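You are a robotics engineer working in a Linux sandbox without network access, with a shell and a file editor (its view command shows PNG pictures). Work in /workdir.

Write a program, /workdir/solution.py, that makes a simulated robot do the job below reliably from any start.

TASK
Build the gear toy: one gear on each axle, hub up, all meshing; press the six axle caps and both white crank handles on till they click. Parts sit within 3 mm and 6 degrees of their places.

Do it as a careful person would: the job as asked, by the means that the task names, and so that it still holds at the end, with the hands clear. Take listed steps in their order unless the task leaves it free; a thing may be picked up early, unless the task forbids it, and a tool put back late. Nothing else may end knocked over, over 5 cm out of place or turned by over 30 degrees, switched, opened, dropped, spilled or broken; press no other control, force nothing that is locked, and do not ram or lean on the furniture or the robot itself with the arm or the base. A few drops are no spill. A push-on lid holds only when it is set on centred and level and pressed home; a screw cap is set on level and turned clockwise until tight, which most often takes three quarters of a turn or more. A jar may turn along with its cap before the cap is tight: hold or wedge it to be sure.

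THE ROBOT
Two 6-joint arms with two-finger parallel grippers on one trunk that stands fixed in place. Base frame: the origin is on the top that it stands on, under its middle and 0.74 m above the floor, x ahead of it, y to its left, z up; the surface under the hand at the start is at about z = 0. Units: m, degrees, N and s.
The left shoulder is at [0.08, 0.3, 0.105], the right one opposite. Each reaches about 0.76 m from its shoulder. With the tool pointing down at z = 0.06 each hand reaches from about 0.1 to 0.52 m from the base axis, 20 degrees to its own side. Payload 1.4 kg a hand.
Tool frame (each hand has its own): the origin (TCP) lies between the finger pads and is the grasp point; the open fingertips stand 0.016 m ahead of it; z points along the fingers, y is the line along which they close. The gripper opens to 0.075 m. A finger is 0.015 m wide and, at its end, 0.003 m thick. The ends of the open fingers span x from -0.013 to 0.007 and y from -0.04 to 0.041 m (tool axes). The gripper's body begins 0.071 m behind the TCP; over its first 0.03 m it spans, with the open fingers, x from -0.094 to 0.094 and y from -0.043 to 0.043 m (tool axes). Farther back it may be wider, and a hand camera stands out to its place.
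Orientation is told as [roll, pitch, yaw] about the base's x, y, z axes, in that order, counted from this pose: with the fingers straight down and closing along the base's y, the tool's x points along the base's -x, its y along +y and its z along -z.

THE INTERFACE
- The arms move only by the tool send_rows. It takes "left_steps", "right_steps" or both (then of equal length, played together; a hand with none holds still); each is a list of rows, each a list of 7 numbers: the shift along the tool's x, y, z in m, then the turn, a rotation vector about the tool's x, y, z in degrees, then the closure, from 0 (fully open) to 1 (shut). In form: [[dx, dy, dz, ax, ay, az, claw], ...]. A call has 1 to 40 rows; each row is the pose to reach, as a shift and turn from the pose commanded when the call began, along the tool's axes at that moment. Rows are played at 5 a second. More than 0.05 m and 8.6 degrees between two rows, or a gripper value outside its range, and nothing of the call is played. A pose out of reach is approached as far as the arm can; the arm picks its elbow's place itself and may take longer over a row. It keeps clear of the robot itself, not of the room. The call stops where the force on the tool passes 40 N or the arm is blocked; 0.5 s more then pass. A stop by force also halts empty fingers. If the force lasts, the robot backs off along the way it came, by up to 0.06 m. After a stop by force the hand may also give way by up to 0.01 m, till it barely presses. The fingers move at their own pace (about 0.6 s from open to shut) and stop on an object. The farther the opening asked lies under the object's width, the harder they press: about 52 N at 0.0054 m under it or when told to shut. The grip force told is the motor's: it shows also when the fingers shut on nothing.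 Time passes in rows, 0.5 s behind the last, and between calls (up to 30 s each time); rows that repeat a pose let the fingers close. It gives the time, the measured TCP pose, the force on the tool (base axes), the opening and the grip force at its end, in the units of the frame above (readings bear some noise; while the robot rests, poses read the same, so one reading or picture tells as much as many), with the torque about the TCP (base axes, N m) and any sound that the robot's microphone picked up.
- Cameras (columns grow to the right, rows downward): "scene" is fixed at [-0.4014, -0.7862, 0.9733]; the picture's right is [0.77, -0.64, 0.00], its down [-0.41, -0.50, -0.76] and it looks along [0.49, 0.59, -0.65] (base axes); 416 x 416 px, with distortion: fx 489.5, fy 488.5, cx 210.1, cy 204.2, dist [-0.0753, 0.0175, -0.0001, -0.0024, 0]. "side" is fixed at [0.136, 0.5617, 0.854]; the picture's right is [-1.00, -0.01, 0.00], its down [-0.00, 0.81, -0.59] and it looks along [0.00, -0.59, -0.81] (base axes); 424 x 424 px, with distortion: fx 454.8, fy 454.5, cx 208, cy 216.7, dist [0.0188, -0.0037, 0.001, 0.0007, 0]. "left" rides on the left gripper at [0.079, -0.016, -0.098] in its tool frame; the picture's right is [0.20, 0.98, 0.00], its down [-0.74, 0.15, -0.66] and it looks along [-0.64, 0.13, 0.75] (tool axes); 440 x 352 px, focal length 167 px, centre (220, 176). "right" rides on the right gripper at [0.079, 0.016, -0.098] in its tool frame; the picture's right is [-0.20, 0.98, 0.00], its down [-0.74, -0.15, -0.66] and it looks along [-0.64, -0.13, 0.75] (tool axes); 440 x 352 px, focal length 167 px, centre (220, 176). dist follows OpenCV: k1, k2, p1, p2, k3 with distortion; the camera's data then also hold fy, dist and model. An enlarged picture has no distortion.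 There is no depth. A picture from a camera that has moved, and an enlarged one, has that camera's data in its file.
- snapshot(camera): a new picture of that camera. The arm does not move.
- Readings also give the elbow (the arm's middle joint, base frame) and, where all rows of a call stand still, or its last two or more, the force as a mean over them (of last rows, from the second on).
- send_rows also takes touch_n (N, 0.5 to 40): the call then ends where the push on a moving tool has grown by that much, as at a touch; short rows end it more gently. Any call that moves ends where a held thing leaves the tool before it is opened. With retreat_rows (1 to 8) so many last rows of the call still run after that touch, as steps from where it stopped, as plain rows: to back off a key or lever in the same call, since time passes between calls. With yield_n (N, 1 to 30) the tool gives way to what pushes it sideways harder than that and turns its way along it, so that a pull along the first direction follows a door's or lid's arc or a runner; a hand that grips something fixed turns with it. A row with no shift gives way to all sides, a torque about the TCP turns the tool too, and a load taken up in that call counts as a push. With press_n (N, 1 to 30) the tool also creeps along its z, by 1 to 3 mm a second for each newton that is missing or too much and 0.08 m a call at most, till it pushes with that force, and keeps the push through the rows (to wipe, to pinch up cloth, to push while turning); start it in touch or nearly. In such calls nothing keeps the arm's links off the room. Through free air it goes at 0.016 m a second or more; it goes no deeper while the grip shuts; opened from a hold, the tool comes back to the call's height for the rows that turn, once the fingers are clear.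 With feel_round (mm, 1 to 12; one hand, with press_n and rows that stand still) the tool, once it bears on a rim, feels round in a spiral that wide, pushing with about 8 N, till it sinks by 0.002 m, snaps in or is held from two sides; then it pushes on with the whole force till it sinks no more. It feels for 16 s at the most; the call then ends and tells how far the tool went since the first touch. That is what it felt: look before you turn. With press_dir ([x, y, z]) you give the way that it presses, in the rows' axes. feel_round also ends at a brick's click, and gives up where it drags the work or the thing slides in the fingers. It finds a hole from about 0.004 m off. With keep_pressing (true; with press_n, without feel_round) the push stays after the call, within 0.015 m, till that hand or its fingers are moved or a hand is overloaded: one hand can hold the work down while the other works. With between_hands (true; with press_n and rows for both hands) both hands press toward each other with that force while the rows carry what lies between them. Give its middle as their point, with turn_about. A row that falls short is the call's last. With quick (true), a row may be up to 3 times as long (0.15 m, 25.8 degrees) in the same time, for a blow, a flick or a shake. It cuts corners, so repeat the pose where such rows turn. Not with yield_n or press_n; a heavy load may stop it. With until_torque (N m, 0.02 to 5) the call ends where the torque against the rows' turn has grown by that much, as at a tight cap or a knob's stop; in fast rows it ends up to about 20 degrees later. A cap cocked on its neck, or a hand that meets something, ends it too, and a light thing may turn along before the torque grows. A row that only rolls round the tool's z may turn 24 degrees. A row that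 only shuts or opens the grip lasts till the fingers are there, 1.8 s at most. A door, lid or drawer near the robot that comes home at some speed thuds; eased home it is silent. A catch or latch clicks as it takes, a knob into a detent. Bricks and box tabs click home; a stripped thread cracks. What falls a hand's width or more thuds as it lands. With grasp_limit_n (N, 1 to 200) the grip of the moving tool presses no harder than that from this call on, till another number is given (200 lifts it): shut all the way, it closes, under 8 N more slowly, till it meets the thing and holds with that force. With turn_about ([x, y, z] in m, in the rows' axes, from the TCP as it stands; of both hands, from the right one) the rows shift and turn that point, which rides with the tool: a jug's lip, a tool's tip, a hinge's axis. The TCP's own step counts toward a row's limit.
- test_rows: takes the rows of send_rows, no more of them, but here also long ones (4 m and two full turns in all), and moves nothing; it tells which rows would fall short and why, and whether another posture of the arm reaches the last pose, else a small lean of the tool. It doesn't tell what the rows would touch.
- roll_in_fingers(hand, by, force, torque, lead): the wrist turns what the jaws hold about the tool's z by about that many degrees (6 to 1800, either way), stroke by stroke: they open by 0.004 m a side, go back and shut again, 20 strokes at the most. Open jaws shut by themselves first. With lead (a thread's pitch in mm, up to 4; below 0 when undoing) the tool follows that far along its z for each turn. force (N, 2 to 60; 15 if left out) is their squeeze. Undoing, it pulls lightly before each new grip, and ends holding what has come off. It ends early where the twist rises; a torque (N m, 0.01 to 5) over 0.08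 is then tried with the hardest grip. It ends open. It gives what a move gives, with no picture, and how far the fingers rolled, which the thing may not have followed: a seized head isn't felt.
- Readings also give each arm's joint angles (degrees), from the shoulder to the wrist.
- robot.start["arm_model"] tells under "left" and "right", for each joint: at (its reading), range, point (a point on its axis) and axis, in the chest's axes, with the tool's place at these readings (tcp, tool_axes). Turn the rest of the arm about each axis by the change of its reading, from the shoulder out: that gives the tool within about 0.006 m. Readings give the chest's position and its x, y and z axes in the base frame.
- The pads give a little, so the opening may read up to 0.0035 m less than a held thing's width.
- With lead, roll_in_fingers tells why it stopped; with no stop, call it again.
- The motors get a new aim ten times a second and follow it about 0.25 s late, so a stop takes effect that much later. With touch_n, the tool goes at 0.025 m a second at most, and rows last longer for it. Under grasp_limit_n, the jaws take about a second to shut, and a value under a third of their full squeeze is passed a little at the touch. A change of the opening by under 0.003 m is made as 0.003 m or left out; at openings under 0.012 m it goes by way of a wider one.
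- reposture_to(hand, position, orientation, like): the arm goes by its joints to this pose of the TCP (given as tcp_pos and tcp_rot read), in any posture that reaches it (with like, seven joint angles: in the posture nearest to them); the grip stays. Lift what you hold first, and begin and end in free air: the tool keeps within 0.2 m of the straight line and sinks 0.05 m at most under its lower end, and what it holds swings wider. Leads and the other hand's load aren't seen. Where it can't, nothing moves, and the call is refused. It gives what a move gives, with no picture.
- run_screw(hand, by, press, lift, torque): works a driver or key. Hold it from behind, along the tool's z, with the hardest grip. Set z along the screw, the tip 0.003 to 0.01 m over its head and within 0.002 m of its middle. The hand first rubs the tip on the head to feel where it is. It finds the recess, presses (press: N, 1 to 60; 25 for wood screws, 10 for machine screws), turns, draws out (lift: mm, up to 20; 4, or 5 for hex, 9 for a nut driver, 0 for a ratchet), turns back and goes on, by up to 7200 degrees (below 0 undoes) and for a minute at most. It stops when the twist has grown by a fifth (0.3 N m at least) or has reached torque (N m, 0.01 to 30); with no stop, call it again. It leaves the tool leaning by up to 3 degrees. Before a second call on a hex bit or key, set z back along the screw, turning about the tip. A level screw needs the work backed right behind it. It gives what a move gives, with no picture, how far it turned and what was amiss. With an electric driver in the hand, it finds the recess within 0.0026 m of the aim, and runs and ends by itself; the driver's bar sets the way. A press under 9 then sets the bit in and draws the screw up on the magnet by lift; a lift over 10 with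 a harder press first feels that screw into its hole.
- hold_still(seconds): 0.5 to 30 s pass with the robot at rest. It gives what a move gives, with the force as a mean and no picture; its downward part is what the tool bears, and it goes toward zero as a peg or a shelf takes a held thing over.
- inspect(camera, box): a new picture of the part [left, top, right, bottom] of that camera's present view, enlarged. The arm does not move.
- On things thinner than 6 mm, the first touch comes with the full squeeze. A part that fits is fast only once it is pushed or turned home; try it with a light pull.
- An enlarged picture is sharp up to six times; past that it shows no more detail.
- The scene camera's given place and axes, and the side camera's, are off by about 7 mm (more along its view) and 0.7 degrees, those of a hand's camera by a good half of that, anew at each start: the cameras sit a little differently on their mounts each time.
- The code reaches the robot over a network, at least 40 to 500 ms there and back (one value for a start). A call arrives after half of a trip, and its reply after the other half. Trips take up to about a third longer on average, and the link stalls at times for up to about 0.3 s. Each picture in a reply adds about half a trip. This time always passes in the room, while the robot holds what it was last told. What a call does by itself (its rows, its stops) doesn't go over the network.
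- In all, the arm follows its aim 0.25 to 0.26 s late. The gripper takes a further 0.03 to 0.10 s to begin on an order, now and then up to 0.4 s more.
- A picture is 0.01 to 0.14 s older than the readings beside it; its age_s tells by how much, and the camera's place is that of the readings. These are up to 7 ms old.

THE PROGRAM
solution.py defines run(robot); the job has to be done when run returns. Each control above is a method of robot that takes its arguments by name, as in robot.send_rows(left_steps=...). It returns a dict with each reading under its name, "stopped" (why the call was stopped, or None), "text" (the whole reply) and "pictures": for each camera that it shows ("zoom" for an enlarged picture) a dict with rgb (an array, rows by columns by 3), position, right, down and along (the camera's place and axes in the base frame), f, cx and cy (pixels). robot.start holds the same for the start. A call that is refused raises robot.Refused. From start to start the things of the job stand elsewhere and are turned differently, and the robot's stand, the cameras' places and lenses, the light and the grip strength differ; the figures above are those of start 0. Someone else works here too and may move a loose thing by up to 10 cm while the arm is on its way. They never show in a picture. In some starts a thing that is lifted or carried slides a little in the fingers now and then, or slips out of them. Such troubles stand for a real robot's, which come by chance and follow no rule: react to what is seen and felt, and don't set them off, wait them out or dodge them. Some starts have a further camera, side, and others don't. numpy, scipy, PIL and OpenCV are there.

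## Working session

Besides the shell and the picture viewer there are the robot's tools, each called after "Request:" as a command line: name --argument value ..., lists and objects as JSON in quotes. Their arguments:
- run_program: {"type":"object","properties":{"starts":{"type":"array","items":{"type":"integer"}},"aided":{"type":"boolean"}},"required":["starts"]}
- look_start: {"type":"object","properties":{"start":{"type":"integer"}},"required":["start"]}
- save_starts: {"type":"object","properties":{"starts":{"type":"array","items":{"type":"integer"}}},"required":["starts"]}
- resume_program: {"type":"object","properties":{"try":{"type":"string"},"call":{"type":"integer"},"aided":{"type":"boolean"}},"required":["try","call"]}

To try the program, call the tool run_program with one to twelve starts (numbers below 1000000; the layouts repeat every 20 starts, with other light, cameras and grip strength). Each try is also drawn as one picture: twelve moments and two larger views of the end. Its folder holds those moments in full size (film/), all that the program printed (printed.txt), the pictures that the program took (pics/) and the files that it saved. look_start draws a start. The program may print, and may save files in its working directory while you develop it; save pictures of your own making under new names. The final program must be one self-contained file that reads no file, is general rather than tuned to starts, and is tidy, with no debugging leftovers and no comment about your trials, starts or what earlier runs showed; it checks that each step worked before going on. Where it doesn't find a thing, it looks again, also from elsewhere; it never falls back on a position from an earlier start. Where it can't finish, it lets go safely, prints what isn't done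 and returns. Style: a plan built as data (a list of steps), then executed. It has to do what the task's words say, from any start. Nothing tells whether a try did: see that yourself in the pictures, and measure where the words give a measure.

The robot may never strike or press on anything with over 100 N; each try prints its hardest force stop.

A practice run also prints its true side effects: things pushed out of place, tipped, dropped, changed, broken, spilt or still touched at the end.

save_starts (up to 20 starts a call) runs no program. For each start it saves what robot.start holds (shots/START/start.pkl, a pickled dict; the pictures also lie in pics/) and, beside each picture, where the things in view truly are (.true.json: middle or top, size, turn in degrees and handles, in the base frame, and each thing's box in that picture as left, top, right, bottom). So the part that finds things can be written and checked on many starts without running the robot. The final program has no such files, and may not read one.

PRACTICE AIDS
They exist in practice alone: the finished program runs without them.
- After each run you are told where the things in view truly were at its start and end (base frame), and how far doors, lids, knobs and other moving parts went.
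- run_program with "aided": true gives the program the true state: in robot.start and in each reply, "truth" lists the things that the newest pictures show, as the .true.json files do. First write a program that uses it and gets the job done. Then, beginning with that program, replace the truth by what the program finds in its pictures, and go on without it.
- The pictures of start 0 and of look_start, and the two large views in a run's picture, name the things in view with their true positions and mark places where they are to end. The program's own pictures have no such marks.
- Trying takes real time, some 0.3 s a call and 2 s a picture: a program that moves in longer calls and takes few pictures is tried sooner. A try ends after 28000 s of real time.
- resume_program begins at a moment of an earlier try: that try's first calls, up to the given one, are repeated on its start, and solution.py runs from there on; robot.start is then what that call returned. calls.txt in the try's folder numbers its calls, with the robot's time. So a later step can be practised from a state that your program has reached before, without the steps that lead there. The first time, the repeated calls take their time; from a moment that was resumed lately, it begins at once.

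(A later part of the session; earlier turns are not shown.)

View /workdir/view/a.png

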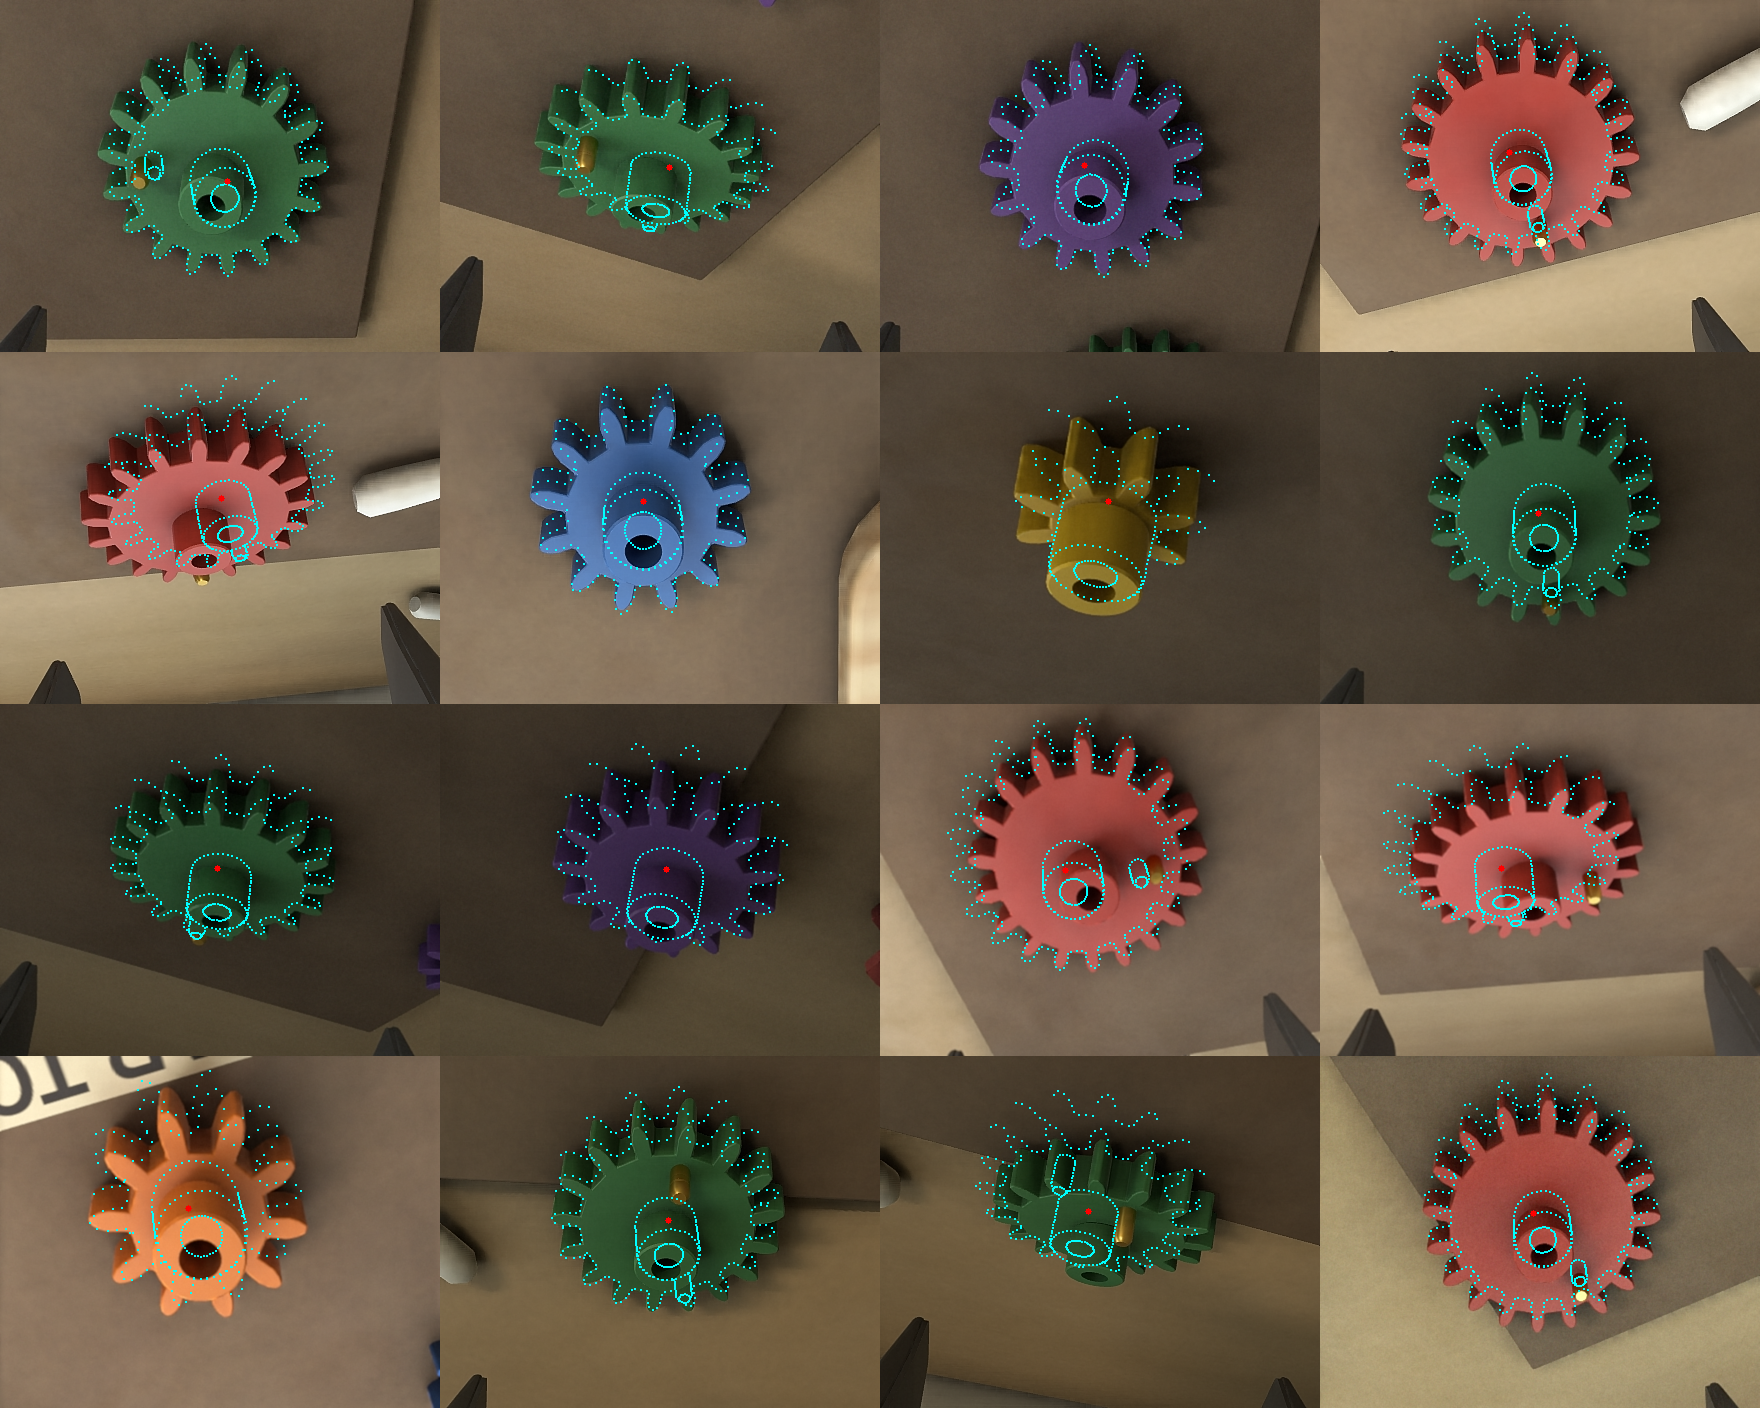

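```bash
cd /workdir; wc -l src/*.py dev/*.py | tail -40; cat src/a_math.py src/c_shapes.py
```

```text
   86 src/a_math.py
   70 src/b_kin.py
  107 src/c_shapes.py
  190 src/d_vision.py
  119 src/e_kit.py
  137 src/f_arm.py
  108 src/g_find.py
   38 dev/ba.py
   34 dev/basic.py
   54 dev/exp.py
   36 dev/hand.py
   15 dev/kin0.py
    6 dev/load.py
   51 dev/rec.py
   18 dev/t1.py
   29 dev/t10.py
   13 dev/t11.py
   20 dev/t12.py
   26 dev/t13.py
   14 dev/t14.py
   14 dev/t15.py
   14 dev/t16.py
   31 dev/t17.py
   53 dev/t18.py
   11 dev/t19.py
   19 dev/t2.py
   18 dev/t20.py
   15 dev/t3.py
   12 dev/t4.py
   22 dev/t5.py
   53 dev/t6.py
   30 dev/t7.py
   19 dev/t8.py
   17 dev/t9.py
   31 dev/t_kin.py
   30 dev/vis.py
 1560 total
"""Builds the gear toy: six gears on their axles, then the axle caps, then the crank handles."""
import itertools
from dataclasses import dataclass, field

import cv2
import numpy as np
from scipy.optimize import least_squares

MM = 1e-3
DEG = np.pi / 180
X, Y, Z = np.eye(3)
HANDS = ("left", "right")
TOOL_DOWN = np.diag([-1.0, 1.0, -1.0])


# ---------------------------------------------------------------- rigid motions

def unit(v):
    v = np.asarray(v, float)
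    return v / np.maximum(np.linalg.norm(v, axis=-1, keepdims=True), 1e-12)


def rot(vector):
    return cv2.Rodrigues(np.asarray(vector, float).reshape(3, 1))[0]


def rot_vector(R):
    return cv2.Rodrigues(np.ascontiguousarray(R))[0].ravel()


def rot_between(a, b):
    """The smallest rotation that takes the unit vector a to the unit vector b."""
    axis = np.cross(a, b)
    if np.linalg.norm(axis) < 1e-9:
        return np.eye(3) if a @ b > 0 else rot(np.pi * unit(np.cross(a, X if abs(a[0]) < 0.9 else Y)))
    return rot(unit(axis) * angle_between(a, b))


def angle_between(a, b):
    return np.arctan2(np.linalg.norm(np.cross(a, b)), np.dot(a, b))


def pose(R=None, p=(0, 0, 0)):
    T = np.eye(4)
    T[:3, :3] = np.eye(3) if R is None else R
    T[:3, 3] = p
    return T


def inverse(T):
    return pose(T[:3, :3].T, -T[:3, :3].T @ T[:3, 3])


def apply(T, points):
    return np.asarray(points) @ T[:3, :3].T + T[:3, 3]


def shifted(T, shift):
    return pose(T[:3, :3], T[:3, 3] + shift)


def turned(T, R, about):
    """T, turned by R about a point."""
    return pose(R @ T[:3, :3], about + R @ (T[:3, 3] - about))


def nudged(T, step):
    """T, shifted by step[:3] and turned about its own origin by step[3:]."""
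    return pose(rot(step[3:]) @ T[:3, :3], T[:3, 3] + step[:3])


def difference(A, B):
    """The step for which nudged(B, step) is A."""
    return np.r_[A[:3, 3] - B[:3, 3], rot_vector(A[:3, :3] @ B[:3, :3].T)]


def wrapped(angle, period=2 * np.pi):
    return (angle + period / 2) % period - period / 2


def heading(v):
    return np.arctan2(v[1], v[0])


def level(angle):
    return np.stack([np.cos(angle), np.sin(angle), np.zeros_like(angle)], -1)


# ---------------------------------------------------------------- shapes of the parts

class Shape:
    """The edges that a camera can see of a thing, and the upright cylinders that make it opaque.

    A profile lists (offset, height, crease) in mm from below to above; crease is the weight of
    an edge that shows by shading alone.
    """

    def __init__(self):
        self.rims = np.zeros((0, 15))
        self.flanks = np.zeros((0, 8))
        self.wires = np.zeros((0, 7))
        self.solids = np.zeros((0, 5))

    def sweep(self, spine, normals, steps, profile, at=(0, 0)):
        """Adds the rims of a profile that is drawn along a level outline."""
        profile = np.array(profile, float)
        along = unit(np.diff(profile[:, :2], axis=0))
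        outward = np.c_[normals, np.zeros(len(normals))]
        faces = [outward * rise - Z * run for run, rise in along]
        for k in range(1, len(profile) - 1):
            offset, height, crease = profile[k]
            points = (np.c_[spine + at, np.full(len(spine), height)] + outward * offset) * MM
            convex = along[k - 1, 0] * along[k, 1] - along[k - 1, 1] * along[k, 0] > -1e-6
            extra = np.c_[steps * MM, np.full(len(spine), crease), np.full(len(spine), convex)]
            self.rims = np.vstack([self.rims, np.c_[points, np.cross(Z, outward), faces[k - 1], faces[k], extra]])
        return self

    def lathe(self, profile, at=(0, 0), count=40):
        """Adds a body of revolution."""
        ring = level(np.arange(count) * 2 * np.pi / count)[:, :2]
        for k in range(1, len(profile) - 1):
            steps = np.full(count, 2 * np.pi * profile[k][0] / count)
            self.sweep(0 * ring, ring, steps, profile[k - 1:k + 2], at)
        for (r0, z0, _), (r1, z1, _) in zip(profile, profile[1:]):
            if z1 > z0:
                length = np.hypot(r1 - r0, z1 - z0)
                pieces = int(round(abs(z1 - z0) + 0.3)) or 1
                for share, side in itertools.product((np.arange(pieces) + 0.5) / pieces, (-1, 1)):
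                    sizes = np.array([*at, r0 + share * (r1 - r0), z0 + share * (z1 - z0), length / pieces]) * MM
                    self.flanks = np.vstack([self.flanks, [*sizes, (z1 - z0) / length, (r0 - r1) / length, side]])
                self.solid(min(r0, r1), z0, z1, at)
        return self

    def wire(self, start, end, count):
        """Adds a straight edge that shows from every side."""
        start, run = np.array(start) * MM, np.subtract(end, start) * MM
        for share in (np.arange(count) + 0.5) / count:
            self.wires = np.vstack([self.wires, [*(start + share * run), *unit(run), np.linalg.norm(run) / count]])
        return self

    def solid(self, radius, bottom, top, at=(0, 0)):
        self.solids = np.vstack([self.solids, np.array([*at, radius, bottom, top]) * MM])
        return self

    def contours(self, eye):
        """Points, tangents, lengths and weights of the edges; the weight is 0 where one faces away."""
        points, tangents, below, above = np.split(self.rims[:, :12], 4, axis=1)
        steps, crease, convex = self.rims[:, 12:].T
        sees_below, sees_above = ((eye - points) * below).sum(1) > 0, ((eye - points) * above).sum(1) > 0
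        weights = np.where(sees_below & sees_above, crease, (sees_below ^ sees_above) * convex)
        cx, cy, radius, height, lengths, rise, inward, side = self.flanks.T
        dx, dy = eye[0] - cx, eye[1] - cy
        cosine = (radius - inward * (eye[2] - height) / rise) / np.maximum(np.hypot(dx, dy), 1e-9)
        outward = level(np.arctan2(dy, dx) + side * np.arccos(np.clip(cosine, -1, 1)))
        return (np.vstack([points, np.c_[cx, cy, height] + outward * radius[:, None], self.wires[:, :3]]),
                np.vstack([tangents, Z * rise[:, None] - outward * inward[:, None], self.wires[:, 3:6]]),
                np.r_[steps, lengths, self.wires[:, 6]],
                np.r_[weights, np.abs(cosine) < 0.98, np.ones(len(self.wires))])

    def hides(self, points, eye, grow):
        """Which points (in this shape's frame) lie behind its solids, made larger by grow."""
        cx, cy, radius, bottom, top = (column[None] for column in self.solids.T)
        ray = eye - points
        dx, dy, dz = (ray[:, [i]] for i in range(3))
        px, py, pz = points[:, [0]] - cx, points[:, [1]] - cy, points[:, [2]]
        a, b = np.maximum(dx * dx + dy * dy, 1e-12), px * dx + py * dy
        room = b * b - a * (px * px + py * py - (radius + grow) ** 2)
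        half = np.sqrt(np.maximum(room, 0))
        dz = np.where(np.abs(dz) < 1e-9, 1e-9, dz)
        low, high = (bottom + 0.05 * MM - pz) / dz, (top + min(grow, 0) / 4 - pz) / dz
        enter = np.maximum(np.maximum((-b - half) / a, np.minimum(low, high)), 1e-3)
        leave = np.minimum(np.minimum((-b + half) / a, np.maximum(low, high)), 1)
        return ((room > 0) & (enter < leave)).any(1)


def closed_outline(corners, step):
    """Evenly spaced points, outward normals and lengths along a counter-clockwise polygon."""
    points, normals, lengths = [], [], []
    for a, b in zip(corners, np.roll(corners, -1, axis=0)):
        pieces = max(1, int(round(np.linalg.norm(b - a) / step)))
        for k in range(pieces):
            points.append(a + (b - a) * (k + 0.5) / pieces)
            normals.append(unit([b[1] - a[1], a[0] - b[0]]))
            lengths.append(np.linalg.norm(b - a) / pieces)
    return np.array(points), np.array(normals), np.array(lengths)


def rounded_rectangle(length, width, radius):
    corners = []
    for k, signs in enumerate([(1, 1), (-1, 1), (-1, -1), (1, -1)]):
        arc = level((k + np.linspace(0, 1, 9)) * np.pi / 2)[:, :2] * radius
        corners += list(np.array(signs) * [length / 2 - radius, width / 2 - radius] + arc)
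    return np.array(corners)
```

```bash
cd /workdir; cat src/d_vision.py src/e_kit.py
```

```text
# ---------------------------------------------------------------- fitting shapes to pictures

OPPONENT_COLOURS = np.array([[1 / 3, 1 / 3, 1 / 3], [0.7, -0.7, 0.0], [0.4, 0.4, -0.8]], np.float32)


class View:
    """A picture, and the place of its camera."""

    def __init__(self, picture, camera):
        self.rgb = np.asarray(picture["rgb"])
        self.f = float(picture["f"])
        self.centre = np.array([picture["cx"], picture["cy"]], float) - 0.5
        self.camera = camera
        self.size = np.array(self.rgb.shape[1::-1])
        self.covered = np.zeros(self.rgb.shape[:2], np.uint8)
        self.tones = cv2.GaussianBlur(self.rgb.astype(np.float32) @ OPPONENT_COLOURS.T, (0, 0), 0.7)
        self.grain = 1.5 * float(np.median(np.linalg.norm(self.tones[::3, 2:] - self.tones[::3, :-2], axis=2))) / 2

    @property
    def eye(self):
        return self.camera[:3, 3]

    def project(self, points):
        local = apply(inverse(self.camera), points)
        depth = np.maximum(local[..., 2], 1e-3)
        return self.centre + self.f * local[..., :2] / depth[..., None], depth

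    def rays(self, pixels):
        flat = (np.asarray(pixels, float) - self.centre) / self.f
        return unit(np.concatenate([flat, np.ones_like(flat[..., :1])], -1) @ self.camera[:3, :3].T)

    def on_plane(self, pixels, height):
        rays = self.rays(pixels)
        return self.eye + rays * ((height - self.eye[2]) / np.minimum(rays[..., 2], -1e-3))[..., None]

    def cover(self, hulls):
        """Marks the picture as hidden behind these convex bodies."""
        mask = np.zeros_like(self.covered)
        for corners in hulls:
            pixels = np.round(np.clip(self.project(corners)[0], -9000, 9000)).astype(np.int32)
            cv2.fillConvexPoly(mask, cv2.convexHull(pixels), 1)
        self.covered |= cv2.dilate(mask, np.ones((7, 7), np.uint8))

    def shows(self, pixels, margin=2):
        inside = ((pixels >= margin) & (pixels <= self.size - 1 - margin)).all(-1)
        column, row = np.moveaxis(np.clip(np.round(pixels), 0, self.size - 1).astype(int), -1, 0)
        return inside & (self.covered[row, column] == 0)

    def sample(self, pixels):
        grid = pixels.reshape(-1, pixels.shape[-2], 2).astype(np.float32)
        values = cv2.remap(self.tones, grid, None, cv2.INTER_LINEAR, borderMode=cv2.BORDER_REPLICATE)
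        return values.reshape(*pixels.shape[:-1], 3)

    def edges_across(self, pixels, normals, reach, keep=3):
        """The clearest edges on the line through each pixel: their offsets, and their clearness from 0 to 1."""
        stride = max(1.0, reach / 12)
        offsets = np.arange(-np.ceil(reach / stride) - 2, np.ceil(reach / stride) + 3) * stride
        line = pixels[:, None] + normals[:, None] * offsets[:, None]
        aside = 1.3 * normals[:, None, ::-1] * [1, -1]
        left, right = self.sample(line - aside), self.sample(line + aside)
        tones = (left + right + self.sample(line)) / 3
        change = np.linalg.norm(tones[:, 2:] - tones[:, :-2], axis=2) / 2
        lengthwise = np.linalg.norm(left - right, axis=2)[:, 2:-2] / 2.6 * stride
        before, peak, after = change[:, :-2], change[:, 1:-1], change[:, 2:]
        floor = 1.3 * self.grain + 0.012 * tones[:, 2:-2, 0] + lengthwise
        clear = peak ** 2 / (peak ** 2 + floor ** 2) * ((peak > before) & (peak >= after))
        fine = 0.5 * (before - after) / np.minimum(before - 2 * peak + after, -1e-6)
        best = np.argsort(-clear * peak, axis=1)[:, :keep]
        found = np.take_along_axis(offsets[2:-2] + np.clip(fine, -0.5, 0.5) * stride, best, 1)
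        peak = np.take_along_axis(peak, best, 1)
        return found, np.take_along_axis(clear, best, 1) * (peak / np.maximum(peak[:, :1], 1e-6)).clip(0, 1) ** 0.5


@dataclass
class Trace:
    """The visible edges of a shape in one view."""
    index: np.ndarray
    points: np.ndarray
    pixels: np.ndarray
    normals: np.ndarray
    weights: np.ndarray


def trace(shape, T, view, others=()):
    eye = apply(inverse(T), view.eye)
    points, tangents, lengths, weights = shape.contours(eye)
    index = np.flatnonzero(weights > 0)
    pixels, depth = view.project(apply(T, points[index]))
    index = index[view.shows(pixels) & (depth > 0.02)]
    index = index[~shape.hides(points[index], eye, -0.2 * MM)]
    for other, place in others:
        into = inverse(place)
        index = index[~other.hides(apply(into @ T, points[index]), apply(into, view.eye), 0.4 * MM)]
    pixels = view.project(apply(T, points[index]))[0]
    along = view.project(apply(T, points[index] + tangents[index] * lengths[index, None]))[0] - pixels
    spacing = np.linalg.norm(along, axis=1)
    return Trace(index, points[index], pixels, unit(along)[:, ::-1] * [1, -1], weights[index] * np.minimum(spacing / 3, 1))


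@dataclass
class Fit:
    """A pose found in pictures. support is the number of edge samples that agree, share their part of all."""
    pose: np.ndarray
    support: float = 0.0
    share: float = 0.0
    information: np.ndarray = field(default_factory=lambda: np.zeros((6, 6)))

    @property
    def position(self):
        return self.pose[:3, 3]

    @property
    def axis(self):
        return self.pose[:3, 2]


def spread(shift, turn):
    """The information of a guess that is off by about so many mm and degrees, along and about the base's axes."""
    return np.diag(1 / np.r_[np.broadcast_to(shift, 3) * MM, np.broadcast_to(turn, 3) * DEG] ** 2)


def fit(shape, guess, views, doubt, reaches=(12, 6, 3), others=(), anchor=None):
    """Moves a shape until its edges lie on those of the pictures, held by doubt toward the anchor."""
    T, anchor = guess, guess if anchor is None else anchor
    result = Fit(T)
    for reach in reaches:
        matches = []
        for view in views:
            seen = trace(shape, T, view, others)
            if len(seen.index):
                matches.append((view, seen, *view.edges_across(seen.pixels, seen.normals, reach)))
        if not matches:
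            return Fit(T)
        for slack in reach * np.array([0.8, 0.55, 0.4, 0.3]):
            information, pull, support, total = np.zeros((6, 6)), np.zeros(6), 0.0, 0.0
            for view, seen, offsets, clear in matches:
                world = apply(T, seen.points)
                pixels, depth = view.project(world)
                misses = offsets - ((pixels - seen.pixels) * seen.normals).sum(1)[:, None]
                trust = clear * np.exp(-0.5 * (misses / slack) ** 2)
                pick = np.arange(len(world)), trust.argmax(1)
                weights = trust[pick] * seen.weights
                lens = np.c_[view.f * seen.normals, -((pixels - view.centre) * seen.normals).sum(1)]
                gradient = lens @ view.camera[:3, :3].T / depth[:, None]
                J = np.c_[gradient, np.cross(world - T[:3, 3], gradient)]
                information += J.T @ (J * weights[:, None]) / slack ** 2
                pull += J.T @ (weights * misses[pick]) / slack ** 2
                support, total = support + weights.sum(), total + seen.weights.sum()
            step = np.linalg.solve(information + doubt, pull + doubt @ difference(anchor, T))
            T = nudged(T, step)
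            result = Fit(T, support, support / max(total, 1e-9), information)
    return result


class Plan:
    """A view redrawn as seen from above, as if all it shows lay at one height."""

    STEP = 1.5 * MM

    def __init__(self, view, height, low, high):
        x, y = np.meshgrid(*(np.arange(a, b, self.STEP) for a, b in zip(low, high)), indexing="ij")
        self.points = np.stack([x, y, np.full_like(x, height)], -1)
        pixels, depth = view.project(self.points)
        steepness = (view.eye[2] - height) / np.linalg.norm(view.eye - self.points, axis=2)
        self.shown = view.shows(pixels) & (depth > 0.03) & (steepness > 0.35)
        smooth = cv2.GaussianBlur(view.rgb.astype(np.float32) / 255, (0, 0), 0.8)
        self.rgb = cv2.remap(smooth, pixels.astype(np.float32), None, cv2.INTER_LINEAR)
        self.hue, self.saturation, self.value = cv2.split(cv2.cvtColor(self.rgb, cv2.COLOR_RGB2HSV))

    def coloured(self, hue, tolerance, saturation):
        near = np.abs(wrapped(self.hue - hue, 360)) < tolerance
        return near * np.clip((self.saturation - saturation) / 0.08 + 0.5, 0, 1) * (self.value > 0.06)

    def mean(self, values, inner, outer):
        """The mean over a ring around each point; what is not shown counts half as nought."""
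        reach = int(outer / self.STEP) + 1
        radius = np.hypot(*np.mgrid[-reach:reach + 1, -reach:reach + 1]) * self.STEP
        ring = ((radius >= inner) & (radius <= outer)).astype(np.float32)
        total, shown = (cv2.filter2D(np.float32(v), -1, ring / ring.sum()) for v in (values * self.shown, self.shown))
        return total / (0.5 + 0.5 * shown)

    def peaks(self, score, least, apart, count):
        """The places of the highest scores."""
        score, found = score * self.shown, []
        while len(found) < count and score.max() > least:
            found.append(self.points[np.unravel_index(score.argmax(), score.shape)])
            score = score * (np.linalg.norm(self.points - found[-1], axis=2) > apart)
        return found


# ---------------------------------------------------------------- the kit and the gripper (sizes in mm)

BOARD_SIZE = (324, 136, 26)
BOARD_THICKNESS = 20
AXLES = np.array([(117.42, -15.79), (73.67, 5.49), (26.39, -17.62), (-26.10, 3.60), (-63.19, -12.92), (-109.65, 11.77)])
AXLE_TOP = 35.9
AXLE_PROFILE = [(0, 0, 0), (7.9, 0, 1), (7.9, 1.1, 0), (3.93, 1.1, 0), (3.93, 26.9, 0), (2.97, 29.3, 0),
                (2.97, 34.25, 0), (1.9, AXLE_TOP, 0), (0, AXLE_TOP, 0)]


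def base_shape():
    """The board with its axles; the origin is the middle of the board's top."""
    low = -BOARD_THICKNESS
    edge = [(-9, low, 0), (-3.9, low + 0.4, 0), (0, low + 4.3, 0), (0, -3.9, 0), (-1.2, -1.2, 0), (-3.9, 0, 0), (-9, 0, 0)]
    shape = Shape().sweep(*closed_outline(rounded_rectangle(*BOARD_SIZE), 3), edge)
    for axle in AXLES:
        shape.lathe(AXLE_PROFILE, axle, 24)
    return shape


BASE_SHAPE = base_shape()
MAT_SIZE = (312, 766)
MAT_TOP = 9 * MM
BOARD_LEVEL = 30 * MM

DISC_TOP, HUB_RADIUS, HUB_TOP = 11.5, 9.5, 25.75
PIN_AT, PIN_RADIUS, PIN_TOP = (21.75, 0), 2.67, 21.7
PIN_PROFILE = [(3.7, DISC_TOP, 0), (PIN_RADIUS, DISC_TOP, 1), (PIN_RADIUS, 19.8, 0), (1.86, PIN_TOP, 0.7), (0, PIN_TOP, 0)]
PIN_SHAPE = Shape().lathe(PIN_PROFILE, PIN_AT, 16)
HUB_SHAPE = Shape().solid(HUB_RADIUS, DISC_TOP, HUB_TOP)


@dataclass(eq=False)
class Kind:
    """A kind of part. Its origin is the middle of its underside, where its hole begins; z is its axis."""
    name: str
    shape: Shape
    bodies: list  # cylinders (x, y, radius, bottom, top) that enclose it
    width: float  # where the fingers take it
    grip: float  # the height of that place
    hue: float = None
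    saturation: float = None
    teeth: int = 0
    crank: bool = False

    def __post_init__(self):
        self.bodies = np.array(self.bodies, float) * MM
        self.width, self.grip = self.width * MM, self.grip * MM
        self.radius, self.height = self.bodies[:, 2].max(), self.bodies[:, 4].max()
        self.size = np.hypot(2 * self.radius, self.height)
        ring = level(np.arange(12) * np.pi / 6)
        self.outline = np.vstack([ring * r + [x, y, z] for x, y, r, *ends in self.bodies for z in ends])

    def middle(self, T):
        return apply(T, Z * self.height / 2)


def gear_kind(colour, teeth, hue, saturation, crank=False):
    pitch = 2 * teeth
    root, tip = pitch - 5.1, pitch + 3.25
    flank = [(root, 2.25), (pitch - 1.2, 2.42), (pitch + 1.1, 2.1), (tip, 0.83)]
    tooth = np.array([(r, -w, 0) for r, w in flank] + [(r, w, 0) for r, w in flank[::-1]])
    turns = [rot(Z * 2 * np.pi * k / teeth) for k in range(teeth)]
    corners = np.vstack([tooth @ R.T for R in turns])[:, :2]
    shape = Shape().sweep(*closed_outline(corners, 2.4), [(-1, 0, 0), (0, 0, 0), (0, DISC_TOP, 0.6), (-1, DISC_TOP, 0)])
    shape.solid(root, 0, DISC_TOP)
    for R, (inward, width) in itertools.product(turns, [(3.7, 2.1), (1.1, 2.1), (-1.3, 1.5)]):
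        shape.solid(width, 0, DISC_TOP, R[:2, 0] * (pitch - inward))
    shape.lathe([(4.27, 6, 0), (4.27, 0, 1), (5, 0, 0)])
    shape.lathe([(HUB_RADIUS + 1, DISC_TOP, 0), (HUB_RADIUS, DISC_TOP, 0.2), (HUB_RADIUS, HUB_TOP - 0.35, 0),
                 (HUB_RADIUS - 0.35, HUB_TOP, 0.7), (4.27, HUB_TOP, 1), (4.27, 20, 0)])
    bodies = [(0, 0, tip, 0, DISC_TOP), (0, 0, HUB_RADIUS, DISC_TOP, HUB_TOP)]
    if crank:
        shape.lathe(PIN_PROFILE, PIN_AT, 16)
        bodies.append((*PIN_AT, PIN_RADIUS, DISC_TOP, PIN_TOP))
    return Kind(f"{colour} gear", shape, bodies, 2 * HUB_RADIUS, 19, hue, saturation, teeth, crank)


GEARS = [gear_kind("red", 18, 3, 0.45, True), gear_kind("green", 16, 125, 0.25, True), gear_kind("purple", 14, 273, 0.22),
         gear_kind("blue", 12, 217, 0.3), gear_kind("orange", 10, 22, 0.55), gear_kind("yellow", 8, 45, 0.55)]
CAP = Kind("axle cap", Shape().lathe([(3.1, 6, 0), (3.1, 0.8, 0.8), (3.9, 0, 0.2), (9.3, 0, 0.3), (9.58, 0.3, 0.6),
                                      (9.58, 8.2, 0.5), (8.0, 12.2, 0.5), (4, 14, 0), (0, 14.2, 0)], count=48),
           [(0, 0, 9.6, 0, 8.2), (0, 0, 8.6, 8.2, 14.2)], 19.2, 4.5)
HANDLE = Kind("crank handle", Shape().lathe([(2.8, 6, 0), (2.8, 0.8, 0.8), (3.85, 0, 0.4), (5.8, 0, 0.7), (6.2, 0.44, 0),
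                                             (6.29, 10, 0), (7.22, 39.45, 0), (4.02, 43.8, 0.5), (0, 43.8, 0)], count=32),
              [(0, 0, 6.4, 0, 14), (0, 0, 7.2, 14, 43.8)], 13.6, 24)


def gear_train():
    """The order of the gears along the axles in which each pair's pitch circles best match their spacing."""
    spacings = np.linalg.norm(np.diff(AXLES, axis=0), axis=1)
    return min(itertools.permutations(GEARS),
               key=lambda train: sum(abs(2 * (a.teeth + b.teeth) - s) for a, b, s in zip(train, train[1:], spacings)))


# One finger in the tool's axes, y counted outward from its pad: rings of corners from the tip to the root.
FINGER_RINGS = np.array([[(5.22, 0, 14.23), (5.22, 2.83, 14.23), (-7.1, 2.83, 13.96), (-7.1, 0, 13.96)],
                         [(5.58, 0, -13.13), (5.58, 7.55, -13.13), (-26.8, 7.55, -13.13), (-26.8, 0, -13.13)],
                         [(5.75, 0, -50.37), (5.75, 23.04, -50.37), (-54, 23.04, -50.37), (-54, 0, -50.37)],
                         [(6, 0, -72), (6, 23.5, -72), (-70, 23.5, -72), (-70, 0, -72)]])
GRIPPER_BODY = np.array(list(itertools.product((-94, 12), (-52, 52), (-62, -150))))
OPEN = 75 * MM


def finger_rings(gap):
    """Both fingers' rings at this opening, in m."""
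    return np.array([(FINGER_RINGS * MM + Y * gap / 2) * [1, side, 1] for side in (-1, 1)])


def fingers_shape(gap, eye):
    """The fingers' edges that stand out against the background from this eye."""
    shape = Shape()
    for tip, middle, root, _ in finger_rings(gap) / MM:
        shape.wire(tip[0], tip[1], 3).wire(tip[1], middle[1], 16).wire(middle[1], root[1], 16)
        if (tip[0, 1] - eye[1] / MM) * np.sign(tip[1, 1]) > 8:
            shape.wire(tip[0], tip[3], 8).wire(tip[3], (middle[3] + root[3]) / 2, 24)
    return shape
```

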